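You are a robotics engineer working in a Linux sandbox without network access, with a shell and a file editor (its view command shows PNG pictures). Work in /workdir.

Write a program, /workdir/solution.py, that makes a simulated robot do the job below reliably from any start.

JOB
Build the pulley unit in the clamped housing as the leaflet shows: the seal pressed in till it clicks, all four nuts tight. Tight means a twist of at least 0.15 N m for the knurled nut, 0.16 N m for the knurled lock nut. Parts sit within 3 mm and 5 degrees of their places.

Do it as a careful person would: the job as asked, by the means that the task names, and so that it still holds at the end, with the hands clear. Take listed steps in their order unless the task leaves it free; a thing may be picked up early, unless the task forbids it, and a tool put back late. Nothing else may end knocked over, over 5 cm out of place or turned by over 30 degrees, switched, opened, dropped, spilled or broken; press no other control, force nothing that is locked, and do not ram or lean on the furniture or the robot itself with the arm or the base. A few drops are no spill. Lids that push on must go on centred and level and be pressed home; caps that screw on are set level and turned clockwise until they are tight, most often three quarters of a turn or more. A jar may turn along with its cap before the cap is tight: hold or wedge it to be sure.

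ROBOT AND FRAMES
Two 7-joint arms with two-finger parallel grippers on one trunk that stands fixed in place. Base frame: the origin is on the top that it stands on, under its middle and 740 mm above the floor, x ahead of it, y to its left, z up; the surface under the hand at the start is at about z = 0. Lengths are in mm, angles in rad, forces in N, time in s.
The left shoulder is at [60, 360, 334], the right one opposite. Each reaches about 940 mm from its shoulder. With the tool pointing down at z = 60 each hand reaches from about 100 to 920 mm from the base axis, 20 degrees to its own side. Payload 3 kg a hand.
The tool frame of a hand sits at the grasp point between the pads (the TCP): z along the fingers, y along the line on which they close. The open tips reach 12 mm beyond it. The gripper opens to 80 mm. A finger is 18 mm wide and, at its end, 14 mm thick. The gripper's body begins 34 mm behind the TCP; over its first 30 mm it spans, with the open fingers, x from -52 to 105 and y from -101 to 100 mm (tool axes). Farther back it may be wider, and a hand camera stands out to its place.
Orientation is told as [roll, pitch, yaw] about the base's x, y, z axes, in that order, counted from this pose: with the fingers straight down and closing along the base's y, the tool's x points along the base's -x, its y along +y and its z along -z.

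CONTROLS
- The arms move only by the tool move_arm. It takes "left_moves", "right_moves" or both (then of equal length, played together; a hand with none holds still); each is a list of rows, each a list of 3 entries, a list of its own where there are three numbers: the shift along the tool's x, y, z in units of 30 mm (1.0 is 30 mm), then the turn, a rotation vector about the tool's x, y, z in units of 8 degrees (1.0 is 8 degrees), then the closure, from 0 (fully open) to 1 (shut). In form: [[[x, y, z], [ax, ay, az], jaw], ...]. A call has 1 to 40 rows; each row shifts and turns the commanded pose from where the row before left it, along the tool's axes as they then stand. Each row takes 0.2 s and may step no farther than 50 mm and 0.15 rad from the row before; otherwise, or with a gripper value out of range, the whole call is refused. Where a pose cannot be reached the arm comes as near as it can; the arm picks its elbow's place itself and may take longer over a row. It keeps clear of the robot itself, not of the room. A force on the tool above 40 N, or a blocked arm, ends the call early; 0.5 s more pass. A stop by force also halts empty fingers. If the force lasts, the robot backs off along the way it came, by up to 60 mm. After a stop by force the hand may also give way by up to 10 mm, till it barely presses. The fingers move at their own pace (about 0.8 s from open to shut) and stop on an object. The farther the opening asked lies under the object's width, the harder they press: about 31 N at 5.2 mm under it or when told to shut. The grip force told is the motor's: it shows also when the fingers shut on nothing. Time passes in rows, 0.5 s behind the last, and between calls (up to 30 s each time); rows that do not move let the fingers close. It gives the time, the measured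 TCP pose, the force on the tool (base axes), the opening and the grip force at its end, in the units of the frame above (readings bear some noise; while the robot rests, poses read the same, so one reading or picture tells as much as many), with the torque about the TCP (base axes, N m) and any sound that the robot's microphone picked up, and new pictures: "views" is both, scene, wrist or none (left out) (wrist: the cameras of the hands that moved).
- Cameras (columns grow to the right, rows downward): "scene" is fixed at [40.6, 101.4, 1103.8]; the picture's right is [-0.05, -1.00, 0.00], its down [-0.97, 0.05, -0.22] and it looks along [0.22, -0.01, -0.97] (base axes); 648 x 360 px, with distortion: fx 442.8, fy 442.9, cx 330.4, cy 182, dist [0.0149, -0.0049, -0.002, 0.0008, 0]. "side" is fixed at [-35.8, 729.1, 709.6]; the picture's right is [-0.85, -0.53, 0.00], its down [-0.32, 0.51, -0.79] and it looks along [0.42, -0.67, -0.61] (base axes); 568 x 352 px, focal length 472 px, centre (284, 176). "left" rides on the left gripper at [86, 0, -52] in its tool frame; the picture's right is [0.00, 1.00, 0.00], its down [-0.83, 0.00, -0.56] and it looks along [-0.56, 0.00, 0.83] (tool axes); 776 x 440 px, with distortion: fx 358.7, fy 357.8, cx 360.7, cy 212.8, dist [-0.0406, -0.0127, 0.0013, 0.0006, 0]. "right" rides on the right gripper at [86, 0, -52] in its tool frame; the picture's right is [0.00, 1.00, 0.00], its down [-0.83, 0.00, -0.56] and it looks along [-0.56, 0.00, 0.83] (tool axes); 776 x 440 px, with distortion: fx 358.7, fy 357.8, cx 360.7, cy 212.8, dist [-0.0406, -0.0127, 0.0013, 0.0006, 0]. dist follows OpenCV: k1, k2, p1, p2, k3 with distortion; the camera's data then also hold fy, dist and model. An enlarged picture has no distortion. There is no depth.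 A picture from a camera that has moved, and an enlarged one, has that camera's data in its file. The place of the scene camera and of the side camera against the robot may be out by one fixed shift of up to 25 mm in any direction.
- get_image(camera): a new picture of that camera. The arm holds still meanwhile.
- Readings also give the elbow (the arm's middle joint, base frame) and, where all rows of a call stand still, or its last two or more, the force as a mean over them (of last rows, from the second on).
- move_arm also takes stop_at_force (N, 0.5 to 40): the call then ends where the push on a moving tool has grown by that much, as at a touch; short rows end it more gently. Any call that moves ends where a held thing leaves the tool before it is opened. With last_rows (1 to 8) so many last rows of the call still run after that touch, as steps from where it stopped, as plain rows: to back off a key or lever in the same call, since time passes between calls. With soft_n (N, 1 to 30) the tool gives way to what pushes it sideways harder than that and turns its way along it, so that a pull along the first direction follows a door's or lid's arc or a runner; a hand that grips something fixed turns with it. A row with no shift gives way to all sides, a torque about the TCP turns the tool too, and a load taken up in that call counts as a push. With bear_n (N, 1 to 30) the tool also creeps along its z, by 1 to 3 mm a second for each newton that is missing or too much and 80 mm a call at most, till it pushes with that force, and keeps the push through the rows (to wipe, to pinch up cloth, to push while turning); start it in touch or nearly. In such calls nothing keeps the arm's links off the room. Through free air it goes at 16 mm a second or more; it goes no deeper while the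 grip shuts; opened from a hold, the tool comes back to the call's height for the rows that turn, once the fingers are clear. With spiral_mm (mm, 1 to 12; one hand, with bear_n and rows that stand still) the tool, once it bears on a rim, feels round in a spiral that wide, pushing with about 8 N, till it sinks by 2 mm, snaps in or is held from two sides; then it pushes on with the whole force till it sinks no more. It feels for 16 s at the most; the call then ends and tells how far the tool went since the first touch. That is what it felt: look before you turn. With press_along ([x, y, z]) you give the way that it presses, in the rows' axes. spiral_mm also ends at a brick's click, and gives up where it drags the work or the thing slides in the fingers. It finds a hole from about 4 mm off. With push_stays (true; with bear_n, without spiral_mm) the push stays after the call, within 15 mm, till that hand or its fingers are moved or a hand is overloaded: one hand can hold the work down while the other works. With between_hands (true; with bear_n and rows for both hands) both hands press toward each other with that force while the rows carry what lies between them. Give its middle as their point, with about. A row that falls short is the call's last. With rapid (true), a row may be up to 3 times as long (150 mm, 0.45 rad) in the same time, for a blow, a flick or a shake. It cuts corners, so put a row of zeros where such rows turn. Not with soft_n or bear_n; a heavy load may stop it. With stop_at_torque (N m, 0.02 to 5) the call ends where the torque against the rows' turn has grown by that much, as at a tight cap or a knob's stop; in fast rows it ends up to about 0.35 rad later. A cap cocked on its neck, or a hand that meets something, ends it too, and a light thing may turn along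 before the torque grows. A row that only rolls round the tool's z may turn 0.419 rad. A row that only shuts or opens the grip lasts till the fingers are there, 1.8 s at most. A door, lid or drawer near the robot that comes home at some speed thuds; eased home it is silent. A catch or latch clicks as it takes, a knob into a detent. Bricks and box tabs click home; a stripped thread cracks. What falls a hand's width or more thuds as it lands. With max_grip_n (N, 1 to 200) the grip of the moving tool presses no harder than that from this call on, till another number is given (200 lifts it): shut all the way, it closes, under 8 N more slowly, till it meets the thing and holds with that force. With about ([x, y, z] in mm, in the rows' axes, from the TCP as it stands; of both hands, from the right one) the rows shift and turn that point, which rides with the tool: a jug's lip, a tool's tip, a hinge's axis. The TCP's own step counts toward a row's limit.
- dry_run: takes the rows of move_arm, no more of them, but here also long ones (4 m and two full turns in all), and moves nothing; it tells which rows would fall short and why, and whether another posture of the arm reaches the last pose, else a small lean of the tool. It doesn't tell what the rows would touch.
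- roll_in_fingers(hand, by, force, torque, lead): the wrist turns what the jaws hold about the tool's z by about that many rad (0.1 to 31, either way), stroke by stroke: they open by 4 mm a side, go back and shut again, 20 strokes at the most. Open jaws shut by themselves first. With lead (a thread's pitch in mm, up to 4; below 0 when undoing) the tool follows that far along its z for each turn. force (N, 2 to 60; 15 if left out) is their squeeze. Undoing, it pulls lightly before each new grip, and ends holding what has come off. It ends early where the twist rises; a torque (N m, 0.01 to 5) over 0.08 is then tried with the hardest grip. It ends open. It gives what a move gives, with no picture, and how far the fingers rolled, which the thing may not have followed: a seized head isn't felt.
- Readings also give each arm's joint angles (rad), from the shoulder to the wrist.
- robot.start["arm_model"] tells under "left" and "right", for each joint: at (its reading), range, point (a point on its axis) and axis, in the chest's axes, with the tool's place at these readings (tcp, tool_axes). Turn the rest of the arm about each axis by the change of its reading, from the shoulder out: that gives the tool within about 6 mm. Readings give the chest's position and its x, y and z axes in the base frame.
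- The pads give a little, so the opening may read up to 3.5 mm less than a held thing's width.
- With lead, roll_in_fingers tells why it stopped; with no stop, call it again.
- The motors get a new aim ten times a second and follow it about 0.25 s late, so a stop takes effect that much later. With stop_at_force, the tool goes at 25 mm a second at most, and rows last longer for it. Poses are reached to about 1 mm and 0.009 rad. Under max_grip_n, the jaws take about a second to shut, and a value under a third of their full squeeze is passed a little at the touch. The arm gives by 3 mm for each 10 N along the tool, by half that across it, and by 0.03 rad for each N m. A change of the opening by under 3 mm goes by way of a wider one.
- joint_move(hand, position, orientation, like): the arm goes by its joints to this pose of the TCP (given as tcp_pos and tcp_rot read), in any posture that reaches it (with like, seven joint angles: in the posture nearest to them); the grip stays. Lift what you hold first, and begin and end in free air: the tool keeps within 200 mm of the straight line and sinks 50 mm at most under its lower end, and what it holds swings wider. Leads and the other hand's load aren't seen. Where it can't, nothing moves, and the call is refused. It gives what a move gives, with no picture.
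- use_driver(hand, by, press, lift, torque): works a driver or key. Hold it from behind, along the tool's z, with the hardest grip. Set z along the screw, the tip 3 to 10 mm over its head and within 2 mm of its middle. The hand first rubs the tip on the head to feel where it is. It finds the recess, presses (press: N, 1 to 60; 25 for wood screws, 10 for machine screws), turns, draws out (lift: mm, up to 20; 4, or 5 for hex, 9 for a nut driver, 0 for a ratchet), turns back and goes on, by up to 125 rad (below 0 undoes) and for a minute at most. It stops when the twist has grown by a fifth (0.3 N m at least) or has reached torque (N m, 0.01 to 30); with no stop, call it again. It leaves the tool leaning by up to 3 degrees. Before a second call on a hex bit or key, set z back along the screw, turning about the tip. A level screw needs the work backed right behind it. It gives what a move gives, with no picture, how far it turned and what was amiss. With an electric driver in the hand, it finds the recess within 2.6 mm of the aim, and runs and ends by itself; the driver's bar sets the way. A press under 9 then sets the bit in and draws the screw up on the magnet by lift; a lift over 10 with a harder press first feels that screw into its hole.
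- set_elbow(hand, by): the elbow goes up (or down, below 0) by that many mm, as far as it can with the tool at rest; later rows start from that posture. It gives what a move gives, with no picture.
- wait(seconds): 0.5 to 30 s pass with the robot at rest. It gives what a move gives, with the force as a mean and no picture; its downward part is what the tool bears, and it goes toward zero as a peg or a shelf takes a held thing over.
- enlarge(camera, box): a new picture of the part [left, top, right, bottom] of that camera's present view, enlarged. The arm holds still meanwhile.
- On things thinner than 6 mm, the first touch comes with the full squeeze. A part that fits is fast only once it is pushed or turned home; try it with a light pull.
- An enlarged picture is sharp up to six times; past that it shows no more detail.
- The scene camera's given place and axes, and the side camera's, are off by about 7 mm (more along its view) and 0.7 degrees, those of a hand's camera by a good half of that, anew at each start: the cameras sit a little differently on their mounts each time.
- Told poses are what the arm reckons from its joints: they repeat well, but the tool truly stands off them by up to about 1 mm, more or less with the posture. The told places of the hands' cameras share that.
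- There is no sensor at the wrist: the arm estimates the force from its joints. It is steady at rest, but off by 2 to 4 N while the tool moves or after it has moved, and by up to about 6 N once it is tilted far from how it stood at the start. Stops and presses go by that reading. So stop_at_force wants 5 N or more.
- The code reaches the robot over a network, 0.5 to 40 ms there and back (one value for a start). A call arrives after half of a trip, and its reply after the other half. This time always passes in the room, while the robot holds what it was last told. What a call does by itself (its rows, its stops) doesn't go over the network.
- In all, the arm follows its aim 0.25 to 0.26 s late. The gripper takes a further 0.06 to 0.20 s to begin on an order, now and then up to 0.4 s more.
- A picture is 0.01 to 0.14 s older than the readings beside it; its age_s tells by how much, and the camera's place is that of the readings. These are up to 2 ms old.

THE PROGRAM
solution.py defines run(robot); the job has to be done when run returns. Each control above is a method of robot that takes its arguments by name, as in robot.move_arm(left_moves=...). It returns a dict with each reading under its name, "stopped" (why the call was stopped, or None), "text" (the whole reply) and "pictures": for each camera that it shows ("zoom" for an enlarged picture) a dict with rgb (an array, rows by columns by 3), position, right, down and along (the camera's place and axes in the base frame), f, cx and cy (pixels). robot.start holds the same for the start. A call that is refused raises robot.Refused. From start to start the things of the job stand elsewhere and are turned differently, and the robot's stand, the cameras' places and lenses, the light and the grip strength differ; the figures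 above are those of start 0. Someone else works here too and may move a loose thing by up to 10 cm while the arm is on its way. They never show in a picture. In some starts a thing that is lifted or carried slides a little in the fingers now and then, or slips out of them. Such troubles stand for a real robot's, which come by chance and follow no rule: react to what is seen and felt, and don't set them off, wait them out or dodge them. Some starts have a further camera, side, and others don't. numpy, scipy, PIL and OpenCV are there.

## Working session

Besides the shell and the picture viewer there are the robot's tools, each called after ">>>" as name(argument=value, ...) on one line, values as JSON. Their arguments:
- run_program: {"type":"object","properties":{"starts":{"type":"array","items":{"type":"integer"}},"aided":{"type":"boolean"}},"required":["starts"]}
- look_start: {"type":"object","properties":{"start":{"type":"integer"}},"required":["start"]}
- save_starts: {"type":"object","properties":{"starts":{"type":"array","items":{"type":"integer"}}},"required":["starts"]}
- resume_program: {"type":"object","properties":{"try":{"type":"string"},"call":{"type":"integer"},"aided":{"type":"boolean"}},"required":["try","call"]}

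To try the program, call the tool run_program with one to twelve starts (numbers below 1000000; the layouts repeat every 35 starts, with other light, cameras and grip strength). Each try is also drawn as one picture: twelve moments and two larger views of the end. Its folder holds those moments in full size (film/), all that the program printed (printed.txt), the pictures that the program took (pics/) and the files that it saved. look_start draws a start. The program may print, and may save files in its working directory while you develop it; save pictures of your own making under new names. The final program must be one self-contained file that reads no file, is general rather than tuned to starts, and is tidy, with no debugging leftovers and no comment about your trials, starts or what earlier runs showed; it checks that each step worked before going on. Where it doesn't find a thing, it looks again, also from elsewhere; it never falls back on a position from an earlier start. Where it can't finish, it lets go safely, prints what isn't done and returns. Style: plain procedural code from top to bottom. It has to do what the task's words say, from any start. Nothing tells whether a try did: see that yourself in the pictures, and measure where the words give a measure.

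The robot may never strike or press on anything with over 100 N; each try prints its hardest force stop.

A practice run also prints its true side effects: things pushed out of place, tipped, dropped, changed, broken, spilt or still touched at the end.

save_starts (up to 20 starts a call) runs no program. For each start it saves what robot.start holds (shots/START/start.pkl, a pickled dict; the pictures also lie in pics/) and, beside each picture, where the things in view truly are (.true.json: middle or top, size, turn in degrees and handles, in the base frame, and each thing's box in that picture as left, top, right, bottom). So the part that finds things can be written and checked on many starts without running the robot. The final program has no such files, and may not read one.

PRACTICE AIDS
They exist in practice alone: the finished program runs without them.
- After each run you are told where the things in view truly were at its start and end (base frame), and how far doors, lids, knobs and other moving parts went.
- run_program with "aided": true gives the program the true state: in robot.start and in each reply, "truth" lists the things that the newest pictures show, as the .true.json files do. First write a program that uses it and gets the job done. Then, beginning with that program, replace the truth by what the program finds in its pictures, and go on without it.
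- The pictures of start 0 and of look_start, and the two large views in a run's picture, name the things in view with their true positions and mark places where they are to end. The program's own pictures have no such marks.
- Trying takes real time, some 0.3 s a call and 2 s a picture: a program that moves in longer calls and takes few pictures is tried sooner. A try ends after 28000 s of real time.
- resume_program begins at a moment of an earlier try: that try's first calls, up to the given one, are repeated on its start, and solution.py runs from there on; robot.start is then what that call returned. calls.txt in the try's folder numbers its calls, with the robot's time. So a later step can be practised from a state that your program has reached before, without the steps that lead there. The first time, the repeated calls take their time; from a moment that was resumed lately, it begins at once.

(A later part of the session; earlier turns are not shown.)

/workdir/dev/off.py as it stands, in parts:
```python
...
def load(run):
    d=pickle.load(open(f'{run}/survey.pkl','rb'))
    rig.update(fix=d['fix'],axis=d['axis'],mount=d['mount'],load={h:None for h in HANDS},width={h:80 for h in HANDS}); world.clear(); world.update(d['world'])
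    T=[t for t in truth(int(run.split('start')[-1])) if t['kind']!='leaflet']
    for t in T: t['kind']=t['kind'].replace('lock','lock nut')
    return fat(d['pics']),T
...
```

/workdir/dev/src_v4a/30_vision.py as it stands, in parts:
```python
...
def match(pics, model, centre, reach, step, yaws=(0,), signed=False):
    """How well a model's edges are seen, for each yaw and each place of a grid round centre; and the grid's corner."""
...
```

>>> run_program(starts=[191,192,195,196,198,199,200,201,203,204,205,206])

```text
start 191: the program ran to its end; ended at 1170 s after 445 calls; force stops 0; side effects: none; picture: runs/035_start191/film.png
truly, at the start (base frame, mm): shaft middle [268.0, 45.0, 73.0], turned -141.0 degrees; ball bearing middle [432.0, -74.0, 8.0], turned 140.0 degrees; ball bearing middle [241.0, 127.0, 8.0], turned 147.0 degrees; brass spacer middle [490.0, 65.0, 8.0], turned 82.0 degrees; blue cover middle [215.0, -237.0, 12.0], turned 9.0 degrees; black sleeve middle [401.0, -199.0, 18.0], turned -31.0 degrees; belt pulley middle [399.0, 290.0, 10.0], turned 176.0 degrees; knurled nut middle [501.0, -65.0, 6.0], turned -41.0 degrees; knurled nut middle [285.0, -438.0, 6.0], turned 36.0 degrees; knurled nut middle [494.0, -446.0, 6.0], turned 5.0 degrees; shaft seal middle [496.0, -334.0, 5.0], turned 43.0 degrees; knurled lock nut middle [348.0, -280.0, 7.0], turned -145.0 degrees; leaflet middle [655.0, -99.0, 133.0], turned -90.0 degrees; shaft holder middle [420.0, 99.0, 8.0], turned -90.0 degrees
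truly, at the end (base frame, mm): shaft middle [315.0, -76.0, 85.0], turned -179.0 degrees; ball bearing middle [315.0, -76.0, 75.0], turned 159.0 degrees; ball bearing middle [315.0, -76.0, 44.0], turned 144.0 degrees; brass spacer middle [315.0, -76.0, 59.0], turned 54.0 degrees; blue cover middle [309.0, -66.0, 95.0], turned 30.0 degrees; black sleeve middle [315.0, -76.0, 100.0], turned -75.0 degrees; belt pulley middle [315.0, -76.0, 128.0], turned 127.0 degrees; knurled nut middle [290.0, -33.0, 101.0], turned -11.0 degrees; knurled nut middle [290.0, -119.0, 101.0], turned -25.0 degrees; knurled nut middle [365.0, -76.0, 101.0], turned 33.0 degrees; shaft seal middle [315.0, -76.0, 105.0], turned 93.0 degrees; knurled lock nut middle [315.0, -76.0, 146.0], turned -120.0 degrees; shaft holder middle [420.0, 99.0, 8.0], turned -90.0 degrees
The pulley unit is built.

start 192: the program ran to its end; ended at 1123 s after 390 calls; force stops 0; side effects: none; picture: runs/035_start192/film.png
truly, at the start (base frame, mm): shaft middle [482.0, 309.0, 73.0], turned -156.0 degrees; ball bearing middle [389.0, 323.0, 8.0], turned 143.0 degrees; ball bearing middle [222.0, 289.0, 8.0], turned -20.0 degrees; brass spacer middle [320.0, 209.0, 8.0], turned -33.0 degrees; blue cover middle [449.0, -64.0, 12.0], turned 128.0 degrees; black sleeve middle [102.0, -127.0, 18.0], turned 108.0 degrees; belt pulley middle [82.0, 124.0, 10.0], turned -80.0 degrees; knurled nut middle [359.0, -283.0, 6.0], turned 142.0 degrees; knurled nut middle [468.0, -186.0, 6.0], turned -1.0 degrees; knurled nut middle [232.0, -407.0, 6.0], turned 23.0 degrees; shaft seal middle [278.0, -170.0, 5.0], turned -168.0 degrees; knurled lock nut middle [386.0, -456.0, 7.0], turned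 168.0 degrees; leaflet middle [649.0, -87.0, 133.0], turned -91.0 degrees; shaft holder middle [420.0, 149.0, 8.0], turned -90.0 degrees
truly, at the end (base frame, mm): shaft middle [315.0, -26.0, 85.0], turned 89.0 degrees; ball bearing middle [315.0, -26.0, 44.0], turned 88.0 degrees; ball bearing middle [315.0, -26.0, 75.0], turned -47.0 degrees; brass spacer middle [315.0, -26.0, 59.0], turned -69.0 degrees; blue cover middle [309.0, -36.0, 95.0], turned 150.0 degrees; black sleeve middle [315.0, -26.0, 100.0], turned 130.0 degrees; belt pulley middle [315.0, -26.0, 128.0], turned -109.0 degrees; knurled nut middle [365.0, -26.0, 101.0], turned 148.0 degrees; knurled nut middle [290.0, 17.0, 101.0], turned 46.0 degrees; knurled nut middle [290.0, -69.0, 101.0], turned -28.0 degrees; shaft seal middle [315.0, -26.0, 105.0], turned 147.0 degrees; knurled lock nut middle [315.0, -26.0, 146.0], turned -116.0 degrees; shaft holder middle [420.0, 149.0, 8.0], turned -90.0 degrees
The pulley unit is built.

start 195: the program ran to its end; ended at 1201 s after 457 calls; force stops 0; side effects: none; picture: runs/035_start195/film.png
truly, at the start (base frame, mm): shaft middle [425.0, -90.0, 73.0], turned -167.0 degrees; ball bearing middle [283.0, 180.0, 8.0], turned 21.0 degrees; ball bearing middle [204.0, 308.0, 8.0], turned -32.0 degrees; brass spacer middle [371.0, 263.0, 8.0], turned -162.0 degrees; blue cover middle [187.0, -49.0, 12.0], turned 175.0 degrees; black sleeve middle [349.0, -366.0, 18.0], turned -21.0 degrees; belt pulley middle [293.0, 275.0, 10.0], turned -2.0 degrees; knurled nut middle [528.0, -355.0, 6.0], turned 170.0 degrees; knurled nut middle [332.0, -183.0, 6.0], turned -120.0 degrees; knurled nut middle [445.0, -315.0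, 6.0], turned -91.0 degrees; shaft seal middle [464.0, 43.0, 5.0], turned -31.0 degrees; knurled lock nut middle [394.0, -304.0, 7.0], turned 137.0 degrees; leaflet middle [615.0, -27.0, 133.0], turned -90.0 degrees; shaft holder middle [420.0, 149.0, 8.0], turned -90.0 degrees
truly, at the end (base frame, mm): shaft middle [315.0, -26.0, 85.0], turned -90.0 degrees; ball bearing middle [315.0, -26.0, 44.0], turned 6.0 degrees; ball bearing middle [315.0, -26.0, 75.0], turned -108.0 degrees; brass spacer middle [315.0, -26.0, 59.0], turned 160.0 degrees; blue cover middle [309.0, -37.0, 95.0], turned 150.0 degrees; black sleeve middle [315.0, -26.0, 100.0], turned 38.0 degrees; belt pulley middle [315.0, -26.0, 128.0], turned -49.0 degrees; knurled nut middle [290.0, -69.0, 101.0], turned -122.0 degrees; knurled nut middle [290.0, 17.0, 101.0], turned -129.0 degrees; knurled nut middle [365.0, -26.0, 101.0], turned -78.0 degrees; shaft seal middle [315.0, -26.0, 105.0], turned -52.0 degrees; knurled lock nut middle [315.0, -26.0, 146.0], turned -175.0 degrees; shaft holder middle [420.0, 149.0, 8.0], turned -90.0 degrees
The pulley unit is built.

start 196: the program ran to its end; ended at 1120 s after 391 calls; force stops 0; side effects: none; picture: runs/035_start196/film.png
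truly, at the start (base frame, mm): shaft middle [533.0, 244.0, 73.0], turned 124.0 degrees; ball bearing middle [225.0, 125.0, 8.0], turned -76.0 degrees; ball bearing middle [426.0, 306.0, 8.0], turned -176.0 degrees; brass spacer middle [458.0, -17.0, 8.0], turned -133.0 degrees; blue cover middle [401.0, -235.0, 12.0], turned -13.0 degrees; black sleeve middle [225.0, -307.0, 18.0], turned 160.0 degrees; belt pulley middle [289.0, 393.0, 10.0], turned 122.0 degrees; knurled nut middle [286.0, -386.0, 6.0], turned -106.0 degrees; knurled nut middle [304.0, -152.0, 6.0], turned -92.0 degrees; knurled nut middle [376.0, -346.0, 6.0], turned -29.0 degrees; shaft seal middle [253.0, -221.0, 5.0], turned -66.0 degrees; knurled lock nut middle [357.0, -493.0, 7.0], turned -45.0 degrees; leaflet middle [646.0, -35.0, 133.0], turned -85.0 degrees; shaft holder middle [420.0, 149.0, 8.0], turned -90.0 degrees
truly, at the end (base frame, mm): shaft middle [315.0, -26.0, 85.0], turned 0.0 degrees; ball bearing middle [315.0, -26.0, 75.0], turned -79.0 degrees; ball bearing middle [315.0, -26.0, 44.0], turned 131.0 degrees; brass spacer middle [315.0, -26.0, 59.0], turned -117.0 degrees; blue cover middle [309.0, -16.0, 95.0], turned 30.0 degrees; black sleeve middle [315.0, -26.0, 100.0], turned -158.0 degrees; belt pulley middle [315.0, -26.0, 128.0], turned 51.0 degrees; knurled nut middle [290.0, -69.0, 101.0], turned 173.0 degrees; knurled nut middle [290.0, 17.0, 101.0], turned -93.0 degrees; knurled nut middle [365.0, -26.0, 101.0], turned -5.0 degrees; shaft seal middle [315.0, -26.0, 105.0], turned -57.0 degrees; knurled lock nut middle [315.0, -26.0, 146.0], turned 38.0 degrees; shaft holder middle [420.0, 149.0, 8.0], turned -90.0 degrees
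The pulley unit is built.

start 198: the program ran to its end; ended at 1337 s after 545 calls; force stops 0; side effects: none; picture: runs/035_start198/film.png
truly, at the start (base frame, mm): shaft middle [427.0, -63.0, 73.0], turned 170.0 degrees; ball bearing middle [279.0, 150.0, 8.0], turned 24.0 degrees; ball bearing middle [392.0, 359.0, 8.0], turned 166.0 degrees; brass spacer middle [454.0, 11.0, 8.0], turned 128.0 degrees; blue cover middle [229.0, -200.0, 12.0], turned 89.0 degrees; black sleeve middle [475.0, -140.0, 18.0], turned -44.0 degrees; belt pulley middle [183.0, 221.0, 10.0], turned 33.0 degrees; knurled nut middle [475.0, -435.0, 6.0], turned -81.0 degrees; knurled nut middle [385.0, -205.0, 6.0], turned -27.0 degrees; knurled nut middle [579.0, -255.0, 6.0], turned -108.0 degrees; shaft seal middle [534.0, -344.0, 5.0], turned 164.0 degrees; knurled lock nut middle [456.0, -254.0, 7.0], turned -34.0 degrees; leaflet middle [629.0, 5.0, 133.0], turned -92.0 degrees; shaft holder middle [420.0, 149.0, 8.0], turned -90.0 degrees
truly, at the end (base frame, mm): shaft middle [315.0, -26.0, 85.0], turned -89.0 degrees; ball bearing middle [315.0, -26.0, 44.0], turned 3.0 degrees; ball bearing middle [315.0, -26.0, 75.0], turned 105.0 degrees; brass spacer middle [315.0, -26.0, 59.0], turned 102.0 degrees; blue cover middle [309.0, -37.0, 95.0], turned 149.0 degrees; black sleeve middle [315.0, -26.0, 100.0], turned -12.0 degrees; belt pulley middle [315.0, -26.0, 128.0], turned 21.0 degrees; knurled nut middle [290.0, 17.0, 101.0], turned -16.0 degrees; knurled nut middle [365.0, -26.0, 101.0], turned -26.0 degrees; knurled nut middle [290.0, -69.0, 101.0], turned -171.0 degrees; shaft seal middle [315.0, -26.0, 105.0], turned -139.0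 degrees; knurled lock nut middle [315.0, -26.0, 146.0], turned 11.0 degrees; shaft holder middle [420.0, 149.0, 8.0], turned -90.0 degrees
The pulley unit is built.

start 199: the program ran to its end; ended at 1745 s after 833 calls; force stops 1, the hardest at 40 N; side effects: none; picture: runs/035_start199/film.png
truly, at the start (base frame, mm): shaft middle [407.0, 184.0, 73.0], turned 100.0 degrees; ball bearing middle [121.0, -77.0, 8.0], turned 129.0 degrees; ball bearing middle [417.0, -100.0, 8.0], turned -18.0 degrees; brass spacer middle [308.0, 22.0, 8.0], turned 93.0 degrees; blue cover middle [574.0, -486.0, 12.0], turned 17.0 degrees; black sleeve middle [325.0, -295.0, 18.0], turned 79.0 degrees; belt pulley middle [161.0, 213.0, 10.0], turned -68.0 degrees; knurled nut middle [368.0, -494.0, 6.0], turned 2.0 degrees; knurled nut middle [273.0, -458.0, 6.0], turned -51.0 degrees; knurled nut middle [432.0, -486.0, 6.0], turned -156.0 degrees; shaft seal middle [444.0, -420.0, 5.0], turned 87.0 degrees; knurled lock nut middle [247.0, -362.0, 7.0], turned -159.0 degrees; leaflet middle [581.0, -159.0, 133.0], turned -93.0 degrees; shaft holder middle [420.0, 49.0, 8.0], turned -90.0 degrees
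truly, at the end (base frame, mm): shaft middle [315.0, -126.0, 85.0], turned -2.0 degrees; ball bearing middle [315.0, -126.0, 44.0], turned 89.0 degrees; ball bearing middle [315.0, -126.0, 75.0], turned 42.0 degrees; brass spacer middle [315.0, -126.0, 59.0], turned 89.0 degrees; blue cover middle [308.0, -115.0, 95.0], turned 31.0 degrees; black sleeve middle [315.0, -126.0, 100.0], turned 122.0 degrees; belt pulley middle [315.0, -126.0, 128.0], turned -81.0 degrees; knurled nut middle [365.0, -126.0, 101.0], turned 46.0 degrees; knurled nut middle [290.0, -169.0, 101.0], turned -31.0 degrees; knurled nut middle [290.0, -83.0, 101.0], turned -53.0 degrees; shaft seal middle [315.0, -126.0, 105.0], turned 127.0 degrees; knurled lock nut middle [315.0, -126.0, 146.0], turned -111.0 degrees
The pulley unit is built.

start 200: the program ran to its end; ended at 1195 s after 443 calls; force stops 0; side effects: none; picture: runs/035_start200/film.png
truly, at the start (base frame, mm): shaft middle [457.0, 369.0, 73.0], turned 130.0 degrees; ball bearing middle [233.0, 311.0, 8.0], turned 125.0 degrees; ball bearing middle [328.0, 433.0, 8.0], turned -138.0 degrees; brass spacer middle [251.0, 204.0, 8.0], turned 43.0 degrees; blue cover middle [136.0, -109.0, 12.0], turned 142.0 degrees; black sleeve middle [455.0, -219.0, 18.0], turned 114.0 degrees; belt pulley middle [477.0, 453.0, 10.0], turned 20.0 degrees; knurled nut middle [446.0, -70.0, 6.0], turned -113.0 degrees; knurled nut middle [438.0, -15.0, 6.0], turned 34.0 degrees; knurled nut middle [205.0, 30.0, 6.0], turned -81.0 degrees; shaft seal middle [410.0, 133.0, 5.0], turned -108.0 degrees; knurled lock nut middle [361.0, -264.0, 7.0], turned 127.0 degrees; leaflet middle [615.0, 183.0, 133.0],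 turned -93.0 degrees; shaft holder middle [420.0, 249.0, 8.0], turned -90.0 degrees
truly, at the end (base frame, mm): shaft middle [315.0, 74.0, 85.0], turned -3.0 degrees; ball bearing middle [315.0, 74.0, 75.0], turned 87.0 degrees; ball bearing middle [315.0, 74.0, 44.0], turned 152.0 degrees; brass spacer middle [315.0, 74.0, 59.0], turned 70.0 degrees; blue cover middle [309.0, 63.0, 95.0], turned 150.0 degrees; black sleeve middle [315.0, 74.0, 100.0], turned 160.0 degrees; belt pulley middle [315.0, 74.0, 128.0], turned -46.0 degrees; knurled nut middle [290.0, 117.0, 101.0], turned -95.0 degrees; knurled nut middle [290.0, 31.0, 101.0], turned -155.0 degrees; knurled nut middle [365.0, 74.0, 101.0], turned -123.0 degrees; shaft seal middle [315.0, 74.0, 105.0], turned -155.0 degrees; knurled lock nut middle [315.0, 74.0, 146.0], turned 172.0 degrees; shaft holder middle [420.0, 249.0, 8.0], turned -90.0 degrees; leaflet middle [615.0, 183.0, 133.0], turned -93.0 degrees
The pulley unit is built.

start 201: the program ran to its end; ended at 1130 s after 391 calls; force stops 0; side effects: none; picture: runs/035_start201/film.png
truly, at the start (base frame, mm): shaft middle [447.0, 186.0, 73.0], turned 50.0 degrees; ball bearing middle [296.0, 123.0, 8.0], turned 119.0 degrees; ball bearing middle [452.0, 300.0, 8.0], turned 91.0 degrees; brass spacer middle [206.0, 192.0, 8.0], turned 68.0 degrees; blue cover middle [266.0, -300.0, 12.0], turned -50.0 degrees; black sleeve middle [461.0, -132.0, 18.0], turned 14.0 degrees; belt pulley middle [248.0, 345.0, 10.0], turned -41.0 degrees; knurled nut middle [442.0, -184.0, 6.0], turned 164.0 degrees; knurled nut middle [245.0, -539.0, 6.0], turned -84.0 degrees; knurled nut middle [377.0, -253.0, 6.0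], turned 120.0 degrees; shaft seal middle [366.0, -451.0, 5.0], turned 111.0 degrees; knurled lock nut middle [499.0, -494.0, 7.0], turned -102.0 degrees; leaflet middle [614.0, -55.0, 133.0], turned -92.0 degrees
truly, at the end (base frame, mm): shaft middle [315.0, -76.0, 85.0], turned 1.0 degrees; ball bearing middle [315.0, -76.0, 75.0], turned 113.0 degrees; ball bearing middle [315.0, -76.0, 44.0], turned 47.0 degrees; brass spacer middle [315.0, -76.0, 59.0], turned 37.0 degrees; blue cover middle [309.0, -66.0, 95.0], turned 30.0 degrees; black sleeve middle [315.0, -76.0, 100.0], turned 44.0 degrees; belt pulley middle [315.0, -76.0, 128.0], turned -99.0 degrees; knurled nut middle [290.0, -33.0, 101.0], turned -179.0 degrees; knurled nut middle [290.0, -119.0, 101.0], turned -125.0 degrees; knurled nut middle [365.0, -76.0, 101.0], turned 128.0 degrees; shaft seal middle [315.0, -76.0, 105.0], turned 168.0 degrees; knurled lock nut middle [315.0, -76.0, 146.0], turned -28.0 degrees; shaft holder middle [420.0, 99.0, 8.0], turned -90.0 degrees
The pulley unit is built.

start 203: the program ran to its end; ended at 1191 s after 398 calls; force stops 0; side effects: none; picture: runs/035_start203/film.png
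truly, at the start (base frame, mm): shaft middle [295.0, 181.0, 73.0], turned -179.0 degrees; ball bearing middle [498.0, 282.0, 8.0], turned 107.0 degrees; ball bearing middle [181.0, 35.0, 8.0], turned -91.0 degrees; brass spacer middle [423.0, 277.0, 8.0], turned 44.0 degrees; blue cover middle [336.0, -197.0, 12.0], turned -88.0 degrees; black sleeve middle [156.0, -184.0, 18.0], turned -42.0 degrees; belt pulley middle [259.0, 284.0, 10.0], turned -152.0 degrees; knurled nut middle [273.0, -444.0, 6.0], turned -156.0 degrees; knurled nut middle [316.0, -357.0, 6.0], turned 3.0 degrees; knurled nut middle [367.0, -367.0, 6.0], turned -49.0 degrees; shaft seal middle [443.0, -241.0, 5.0], turned -90.0 degrees; knurled lock nut middle [235.0, -198.0, 7.0], turned 138.0 degrees; leaflet middle [604.0, -131.0, 133.0], turned -82.0 degrees; shaft holder middle [420.0, 149.0, 8.0], turned -90.0 degrees
truly, at the end (base frame, mm): shaft middle [315.0, -26.0, 85.0], turned 88.0 degrees; ball bearing middle [315.0, -26.0, 75.0], turned 71.0 degrees; ball bearing middle [315.0, -26.0, 44.0], turned -93.0 degrees; brass spacer middle [315.0, -26.0, 59.0], turned 6.0 degrees; blue cover middle [327.0, -26.0, 95.0], turned -91.0 degrees; black sleeve middle [315.0, -26.0, 100.0], turned -47.0 degrees; belt pulley middle [315.0, -26.0, 128.0], turned 168.0 degrees; knurled nut middle [290.0, -69.0, 101.0], turned 146.0 degrees; knurled nut middle [290.0, 17.0, 101.0], turned 53.0 degrees; knurled nut middle [365.0, -26.0, 101.0], turned -28.0 degrees; shaft seal middle [315.0, -26.0, 105.0], turned -45.0 degrees; knurled lock nut middle [315.0, -26.0, 146.0], turned 154.0 degrees; shaft holder middle [420.0, 149.0, 8.0], turned -90.0 degrees; leaflet middle [604.0, -131.0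, 133.0], turned -82.0 degrees
The pulley unit is built.

start 204: the program ran to its end; ended at 1063 s after 755 calls; force stops 1, the hardest at 40 N; side effects: none; picture: runs/035_start204/film.png
truly, at the start (base frame, mm): shaft middle [225.0, 249.0, 73.0], turned -148.0 degrees; ball bearing middle [264.0, 162.0, 8.0], turned -28.0 degrees; ball bearing middle [435.0, -28.0, 8.0], turned 168.0 degrees; brass spacer middle [458.0, 72.0, 8.0], turned -34.0 degrees; blue cover middle [257.0, -198.0, 12.0], turned -159.0 degrees; black sleeve middle [422.0, -196.0, 18.0], turned 60.0 degrees; belt pulley middle [518.0, 366.0, 10.0], turned -64.0 degrees; knurled nut middle [229.0, 69.0, 6.0], turned 1.0 degrees; knurled nut middle [313.0, -301.0, 6.0], turned -125.0 degrees; knurled nut middle [489.0, -309.0, 6.0], turned -27.0 degrees; shaft seal middle [485.0, -385.0, 5.0], turned -134.0 degrees; knurled lock nut middle [473.0, -127.0, 7.0], turned -171.0 degrees; leaflet middle [619.0, -28.0, 133.0], turned -92.0 degrees; shaft holder middle [420.0, 149.0, 8.0], turned -90.0 degrees
truly, at the end (base frame, mm): shaft middle [315.0, -26.0, 85.0], turned 180.0 degrees; ball bearing middle [315.0, -26.0, 44.0], turned -46.0 degrees; ball bearing middle [315.0, -26.0, 75.0], turned 178.0 degrees; brass spacer middle [315.0, -26.0, 59.0], turned -46.0 degrees; blue cover middle [309.0, -36.0, 95.0], turned 150.0 degrees; black sleeve middle [421.0, -197.0, 18.0], turned 61.0 degrees; belt pulley middle [518.0, 366.0, 10.0], turned -64.0 degrees; knurled nut middle [235.0, 83.0, 9.0], turned -19.0 degrees; knurled nut middle [313.0, -301.0, 6.0], turned -125.0 degrees; knurled nut middle [432.0, -139.0, 9.0], turned 34.0 degrees; shaft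 seal middle [485.0, -385.0, 5.0], turned -134.0 degrees; knurled lock nut middle [473.0, -127.0, 7.0], turned -171.0 degrees; shaft holder middle [420.0, 149.0, 8.0], turned -90.0 degrees
Not done: the nut cannot be found or picked up. Parts not fitted: nut, seal, sleeve, pulley, lock nut.

start 205: the program ran to its end; ended at 1195 s after 442 calls; force stops 0; side effects: none; picture: runs/035_start205/film.png
truly, at the start (base frame, mm): shaft middle [120.0, -10.0, 73.0], turned -63.0 degrees; ball bearing middle [337.0, 336.0, 8.0], turned 141.0 degrees; ball bearing middle [427.0, 293.0, 8.0], turned 31.0 degrees; brass spacer middle [456.0, -38.0, 8.0], turned -116.0 degrees; blue cover middle [186.0, -168.0, 12.0], turned -101.0 degrees; black sleeve middle [232.0, 93.0, 18.0], turned -67.0 degrees; belt pulley middle [180.0, 189.0, 10.0], turned 58.0 degrees; knurled nut middle [446.0, -196.0, 6.0], turned 15.0 degrees; knurled nut middle [356.0, -165.0, 6.0], turned -51.0 degrees; knurled nut middle [442.0, -132.0, 6.0], turned 143.0 degrees; shaft seal middle [246.0, -310.0, 5.0], turned 105.0 degrees; knurled lock nut middle [340.0, -446.0, 7.0], turned 168.0 degrees; leaflet middle [619.0, -2.0, 133.0], turned -97.0 degrees; shaft holder middle [420.0, 149.0, 8.0], turned -90.0 degrees
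truly, at the end (base frame, mm): shaft middle [315.0, -26.0, 85.0], turned -1.0 degrees; ball bearing middle [315.0, -26.0, 75.0], turned 89.0 degrees; ball bearing middle [315.0, -26.0, 44.0], turned -25.0 degrees; brass spacer middle [315.0, -26.0, 59.0], turned -89.0 degrees; blue cover middle [327.0, -26.0, 95.0], turned -91.0 degrees; black sleeve middle [315.0, -26.0, 100.0], turned -73.0 degrees; belt pulley middle [315.0, -26.0, 128.0], turned -2.0 degrees; knurled nut middle [365.0, -26.0, 101.0], turned 12.0 degrees; knurled nut middle [290.0, -69.0, 101.0], turned -58.0 degrees; knurled nut middle [290.0, 17.0, 101.0], turned 167.0 degrees; shaft seal middle [315.0, -26.0, 105.0], turned 148.0 degrees; knurled lock nut middle [315.0, -26.0, 146.0], turned -115.0 degrees; shaft holder middle [420.0, 149.0, 8.0], turned -90.0 degrees
The pulley unit is built.

start 206: the program ran to its end; ended at 1440 s after 652 calls; force stops 0; side effects: none; picture: runs/035_start206/film.png
truly, at the start (base frame, mm): shaft middle [532.0, 187.0, 73.0], turned 6.0 degrees; ball bearing middle [113.0, -36.0, 8.0], turned -142.0 degrees; ball bearing middle [422.0, 295.0, 8.0], turned 144.0 degrees; brass spacer middle [226.0, 199.0, 8.0], turned 163.0 degrees; blue cover middle [318.0, -417.0, 12.0], turned -120.0 degrees; black sleeve middle [456.0, -496.0, 18.0], turned 132.0 degrees; belt pulley middle [180.0, 98.0, 10.0], turned -96.0 degrees; knurled nut middle [346.0, -275.0, 6.0], turned -59.0 degrees; knurled nut middle [262.0, -620.0, 6.0], turned -144.0 degrees; knurled nut middle [401.0, -101.0, 6.0], turned 56.0 degrees; shaft seal middle [278.0, 1.0, 5.0], turned -40.0 degrees; knurled lock nut middle [134.0, -154.0, 7.0], turned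 -71.0 degrees; leaflet middle [630.0, -112.0, 133.0], turned -91.0 degrees; shaft holder middle [420.0, 49.0, 8.0], turned -90.0 degrees
truly, at the end (base frame, mm): shaft middle [315.0, -126.0, 85.0], turned -90.0 degrees; ball bearing middle [315.0, -126.0, 44.0], turned 91.0 degrees; brass spacer middle [315.0, -126.0, 59.0], turned 126.0 degrees; blue cover middle [327.0, -126.0, 95.0], turned -90.0 degrees; black sleeve middle [315.0, -126.0, 100.0], turned -165.0 degrees; belt pulley middle [315.0, -126.0, 128.0], turned -132.0 degrees; knurled nut middle [290.0, -83.0, 101.0], turned -78.0 degrees; knurled nut middle [365.0, -126.0, 101.0], turned -74.0 degrees; knurled nut middle [290.0, -169.0, 101.0], turned -124.0 degrees; shaft seal middle [315.0, -126.0, 105.0], turned -3.0 degrees; knurled lock nut middle [315.0, -126.0, 146.0], turned -55.0 degrees
The pulley unit is built.
```

```bash
cd /workdir; cp solution.py dev/final_v4.py; ls runs/035_start204 runs/035_start204/film; ls runs/035_start204/pics | wc -l; head -c 1500 runs/035_start204/calls.txt; echo; sed -n '200,215p' runs/035_start204/calls.txt | cut -c1-250
```

```text
runs/035_start204:
calls.txt
film
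film.png
pics
printed.txt
solution.py

runs/035_start204/film:
00_0s.png
01_29s.png
02_63s.png
03_126s.png
04_169s.png
05_214s.png
06_281s.png
07_370s.png
08_469s.png
09_662s.png
10_876s.png
11_1063s.png
942
1 1.8 s move_arm
2 3.9 s move_arm
3 6.2 s move_arm
4 6.2 s enlarge
5 6.3 s enlarge
6 6.3 s enlarge
7 6.4 s enlarge
8 8.3 s move_arm
9 8.4 s enlarge
10 8.4 s enlarge
11 8.5 s enlarge
12 8.5 s enlarge
13 10.8 s move_arm
14 10.9 s enlarge
15 10.9 s enlarge
16 11.0 s enlarge
17 11.0 s enlarge
18 13.0 s move_arm
19 13.0 s enlarge
20 13.1 s enlarge
21 13.1 s enlarge
22 13.1 s enlarge
23 15.5 s move_arm
24 15.5 s enlarge
25 15.6 s enlarge
26 15.6 s enlarge
27 15.7 s enlarge
28 17.6 s move_arm
29 17.6 s enlarge
30 17.7 s enlarge
31 17.7 s enlarge
32 17.8 s enlarge
33 20.1 s move_arm
34 20.1 s enlarge
35 20.2 s enlarge
36 20.2 s enlarge
37 20.3 s enlarge
38 22.2 s move_arm
39 22.3 s enlarge
40 22.3 s enlarge
41 22.4 s enlarge
42 22.4 s enlarge
43 29.0 s move_arm
44 33.3 s move_arm
45 33.3 s enlarge
46 36.9 s move_arm
47 36.9 s enlarge
48 40.9 s move_arm
49 40.9 s enlarge
50 44.6 s move_arm
51 44.7 s enlarge
52 48.2 s move_arm
53 48.3 s enlarge
54 54.9 s move_arm
55 59.4 s move_arm
56 59.4 s enlarge
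57 63.0 s move_arm
58 63.0 s enlarge
59 67.0 s move_arm
60 67.0 s enlarge
61 70.8 s move_arm
62 70.8 s enlarge
63 74.2 s move_arm
64 74.2 s enlarge
65 94.3 s move_arm
66 94.4 s dry_run
67 97.5 s move_arm
68 97.6 s enlarge
69 101.2 s move_arm
70 102.9 s move_arm
71 104.0 s move_arm
72 105.3 s move_arm
73 105.4 s dry_run
74 109.2 s move_arm
75 110.1 s move_arm
76 114.8 s move_arm
77 117.8 s move_arm
78 126.1 s move_arm
79 127.5 s move_arm
80 128.8 s move_arm
81 130.9 s move_arm
82 131.0 s enl
200 367.3 s enlarge
201 367.3 s enlarge
202 367.4 s enlarge
203 367.4 s enlarge
204 369.8 s move_arm
205 369.8 s enlarge
206 369.9 s enlarge
207 369.9 s enlarge
208 369.9 s enlarge
209 371.9 s move_arm
210 371.9 s enlarge
211 372.0 s enlarge
212 372.0 s enlarge
213 372.1 s enlarge
214 387.2 s move_arm
215 391.0 s move_arm
```

View /workdir/runs/035_start204/film.png

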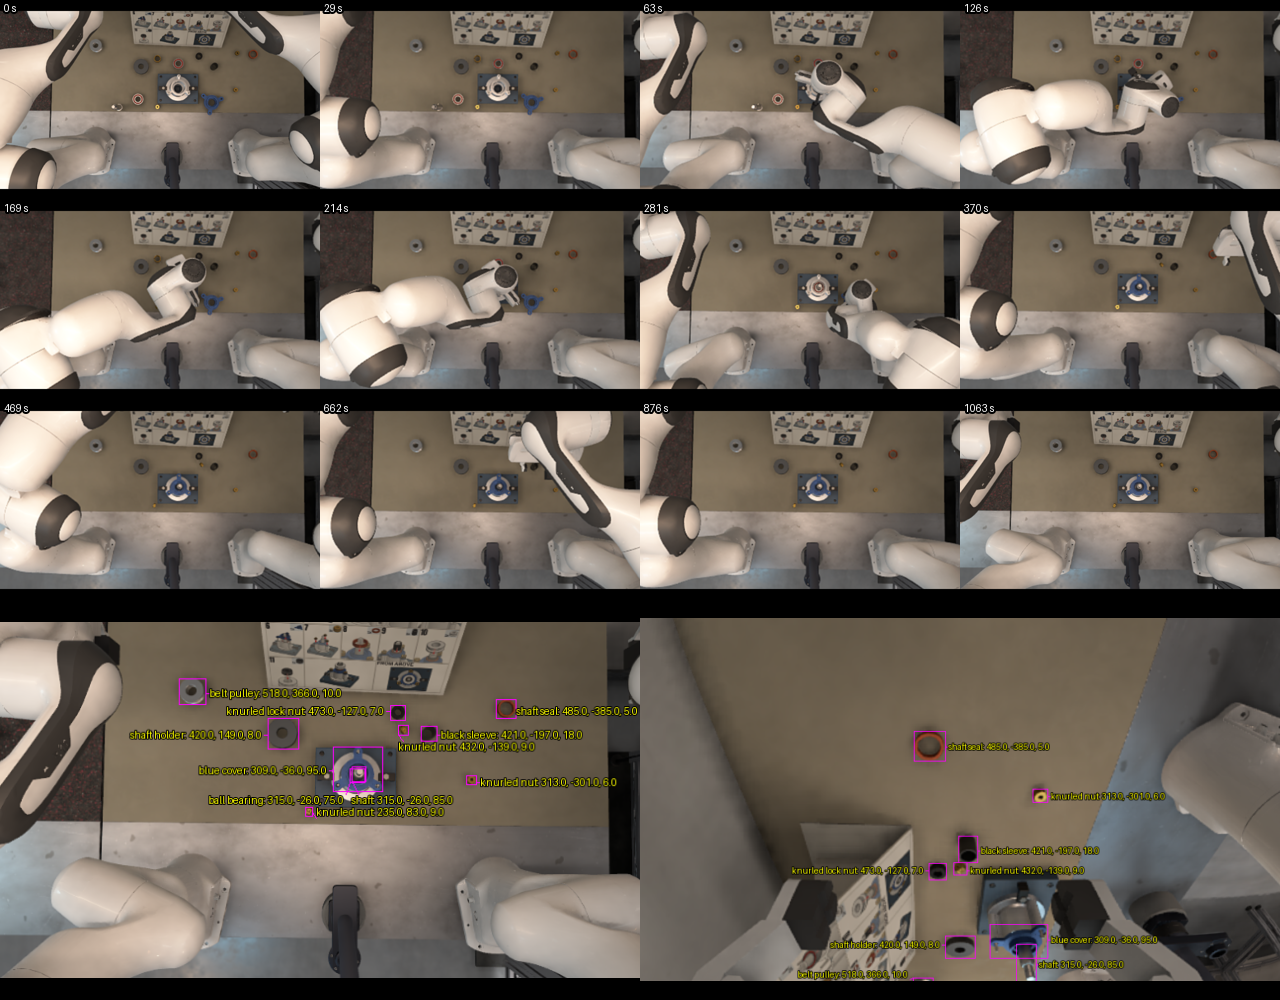

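```bash
cd /workdir; cat > dev/calls.py <<'E'
import sys,re
# compact view of a try's calls; an overview is shown as one token
L=[l.split() for l in open(sys.argv[1]+'/calls.txt')]
a=int(sys.argv[2]) if len(sys.argv)>2 else 0
s=''.join({'move_arm':'m','enlarge':'e','dry_run':'d','roll_in_fingers':'r'}.get(l[3],'?') for l in L)
i=a;out=[]
while i<len(s):
    m=re.match(r'm{2,3}(meeee){8}',s[i:])
    if m: out.append(f'\n[{i+1} {L[i][1]}s OVERVIEW]'); i+=m.end(); out.append(f'({i+1})')
    else: out.append(s[i]); i+=1
print(''.join(out))
E
for r in 204 199 206 198; do echo == $r; python dev/calls.py runs/035_start$r; done; ls runs/035_start204/pics | sed -n '100,130p'
```

```text
== 204

[1 1.8s OVERVIEW](43)mmemememememmemememememdmemmmmdmmmmmmmmemedmemmmmdmemmmmmmemedmemmmmdmemmmmmmememdmemmmmdmemmmmmmemedmemmmmdmemmmmmmemedmemmmmdm
[171 345.9s OVERVIEW](214)mmeme
[219 399.4s OVERVIEW](261)mdmemmmm
[269 457.9s OVERVIEW](312)mmeme
[317 513.9s OVERVIEW](359)mdmeme
[365 575.8s OVERVIEW](407)mdmemedmmm
[417 640.2s OVERVIEW](460)mdmeme
[466 702.3s OVERVIEW](508)mdmeme
[514 766.9s OVERVIEW](556)mdmeme
[562 827.8s OVERVIEW](604)mdmememdmmm
[615 899.0s OVERVIEW](658)mdmeme
[664 963.6s OVERVIEW](706)mdmeme
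[712 1022.8s OVERVIEW](754)mm
== 199

[1 2.4s OVERVIEW](43)mmemememememmemememememdmemmmmdmmmmmmmmemedddmdmemmmmdmemmmmmmememdmemmmm
[116 224.5s OVERVIEW](159)mdmemmmmdmemmmmmmememdmemmmmdmemmmmmmemedmemmmmdmemmmmmmemedmemmmmdmemmmmmmmememmmmmmmmmmmmmmmrmmemedmemmmmdmemmmmmmmememmmmmmmmmmmmmmmrmmemedmemmmmdm
[309 767.2s OVERVIEW](352)mmeme
[357 819.3s OVERVIEW](399)mdmemedmmmmmdmmmmmmmm
[420 901.4s OVERVIEW](463)mdmemmmmdm
[473 956.0s OVERVIEW](516)mdmemmmmdmemmmmmmmemedmmmmmdmmmmmmmmmmmmmm
[558 1097.7s OVERVIEW](601)mdmemmmmdmemmmmmmemedmmmmmdmmmmmmmmmmmmmm
[642 1232.6s OVERVIEW](685)mdmemmmmdmemmmmmmememmmmmmmmmmmmmmmmrmmememdmemmmmdmemmmmmmememmmmmdmemmmmdmemmmmmmememdmemmmmdmemmmmmmememdmemmmmdmemmmmmmememmmmmmmmmmmmmmrmrmmemem
== 206

[1 2.0s OVERVIEW](43)mmemememememmemememememdmemmmmdmmmmmmmmememddmemmmmdmemmmmmmememdmemmmmdmemmmmmmemedmdmem
[132 257.6s OVERVIEW](175)mdddmemmmmdm
[187 325.4s OVERVIEW](230)mdmemm
[236 381.2s OVERVIEW](279)mdmemmmmdm
[289 440.6s OVERVIEW](332)mdmemmmmdmemmmmmmememdmemmmmdmemmmmmmemedmemmmmdmemmmmmmmememmmmmmmmmmmmmmmrmmemedmemmmmdmemmmmmmememmmmmmmmmmmmmmmrmmemedmemmmmdmemmmmmmememmmmmmmmmmmmmmmmrmmemedmemmmmdmemmmmmmememmmmmmdmemmmmdm
[528 1170.9s OVERVIEW](571)mdmemmmmdmemmmmmmemedmemmmmdmemmmmmmememdmemmmmdmemmmmmmememmmmmmmmmmmmmmrmrmmemem
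== 198

[1 1.8s OVERVIEW](43)mmemememememmememememedmemmmmdm
[74 117.1s OVERVIEW](117)mdmemmmm
[125 182.7s OVERVIEW](168)mdmemmmmdmmmmmmmmememdmemmmm
[196 304.1s OVERVIEW](239)mdmemmmmdmemmmmmmemedmemmmmdmemmmmmmemedmemmmmdmemmmmmmemedmemmmmdmemmmmmmememdmemmmmdmemmmmmmememmmmmmmmmmmmmmmrmmemedmemmmmdmemmmmmmememmmmmmmmmmmmmmmrmmemedmemmmmdmemmmmmmmememmmmmmmmmmmmmmmmrmmememdmemmmmdmemmmmmmememmmmmdmemmmmdmemmmmmmememdmemmmmdmemmmmmmememdmemmmmdmemmmmmmememmmmmmmmmmmmmmrmrmmemem
103_zoom.png
111_zoom.json
111_zoom.png
119_zoom.json
119_zoom.png
122_zoom.json
122_zoom.png
126_zoom.json
126_zoom.png
134_zoom.json
134_zoom.png
142_zoom.json
142_zoom.png
144_zoom.json
144_zoom.png
149_zoom.json
149_zoom.png
157_zoom.json
157_zoom.png
164_zoom.json
164_zoom.png
167_zoom.json
167_zoom.png
170_zoom.json
170_zoom.png
178_zoom.json
178_zoom.png
186_zoom.json
186_zoom.png
188_zoom.json
188_zoom.png
```

```bash
cd /workdir; cat > dev/closeups.py <<'E'
import sys,re,os,json,cv2,numpy as np
run=sys.argv[1];a=int(sys.argv[2]);b=int(sys.argv[3]) if len(sys.argv)>3 else 9999
L=[l.split() for l in open(run+'/calls.txt')]
s=''.join({'move_arm':'m','enlarge':'e','dry_run':'d','roll_in_fingers':'r'}.get(l[3],'?') for l in L)
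s=re.sub('eeee','....',s)
F=sorted((int(f.split('_')[0]),f) for f in os.listdir(run+'/pics') if f.endswith('zoom.png'))
E=[i+1 for i,l in enumerate(L) if l[3]=='enlarge']
print(len(F),len(E),F[:3],E[:3])
ims=[]
for n,(k,f) in zip(E,F):
    if a<=n<=b and s[n-1]=='e':
        im=cv2.resize(cv2.imread(f'{run}/pics/{f}'),(320,181),interpolation=cv2.INTER_AREA)
        j=json.load(open(f'{run}/pics/{f[:-3]}json'))
        cv2.putText(im,f'{n} {np.round(j.get("position",[0])).astype(int).tolist()}',(3,14),0,.45,(0,255,255),1);ims.append(im)
while len(ims)%4: ims.append(0*ims[0])
cv2.imwrite('tmp/close.png',np.vstack([np.hstack(ims[i:i+4]) for i in range(0,len(ims),4)]))
E
python dev/closeups.py runs/035_start204 160
```

```text
467 467 [(5, '005_zoom.png'), (6, '006_zoom.png'), (7, '007_zoom.png')] [4, 5, 6]
```

View /workdir/tmp/close.png

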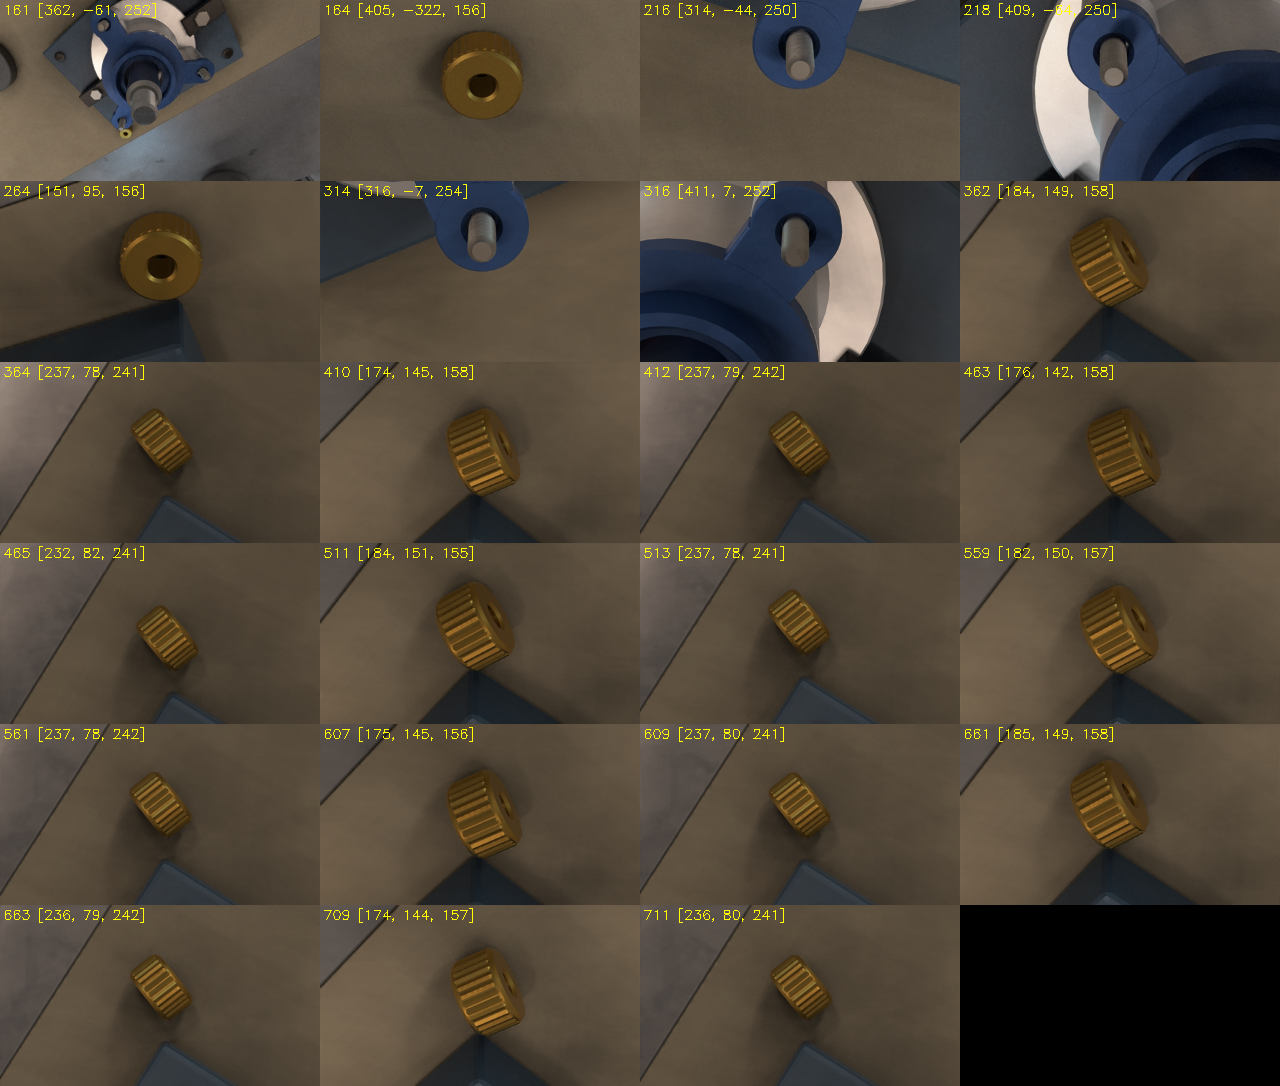

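```bash
cd /workdir; python dev/closeups.py runs/035_start206 95 372
```

```text
262 262 [(5, '005_zoom.png'), (6, '006_zoom.png'), (7, '007_zoom.png')] [4, 5, 6]
```

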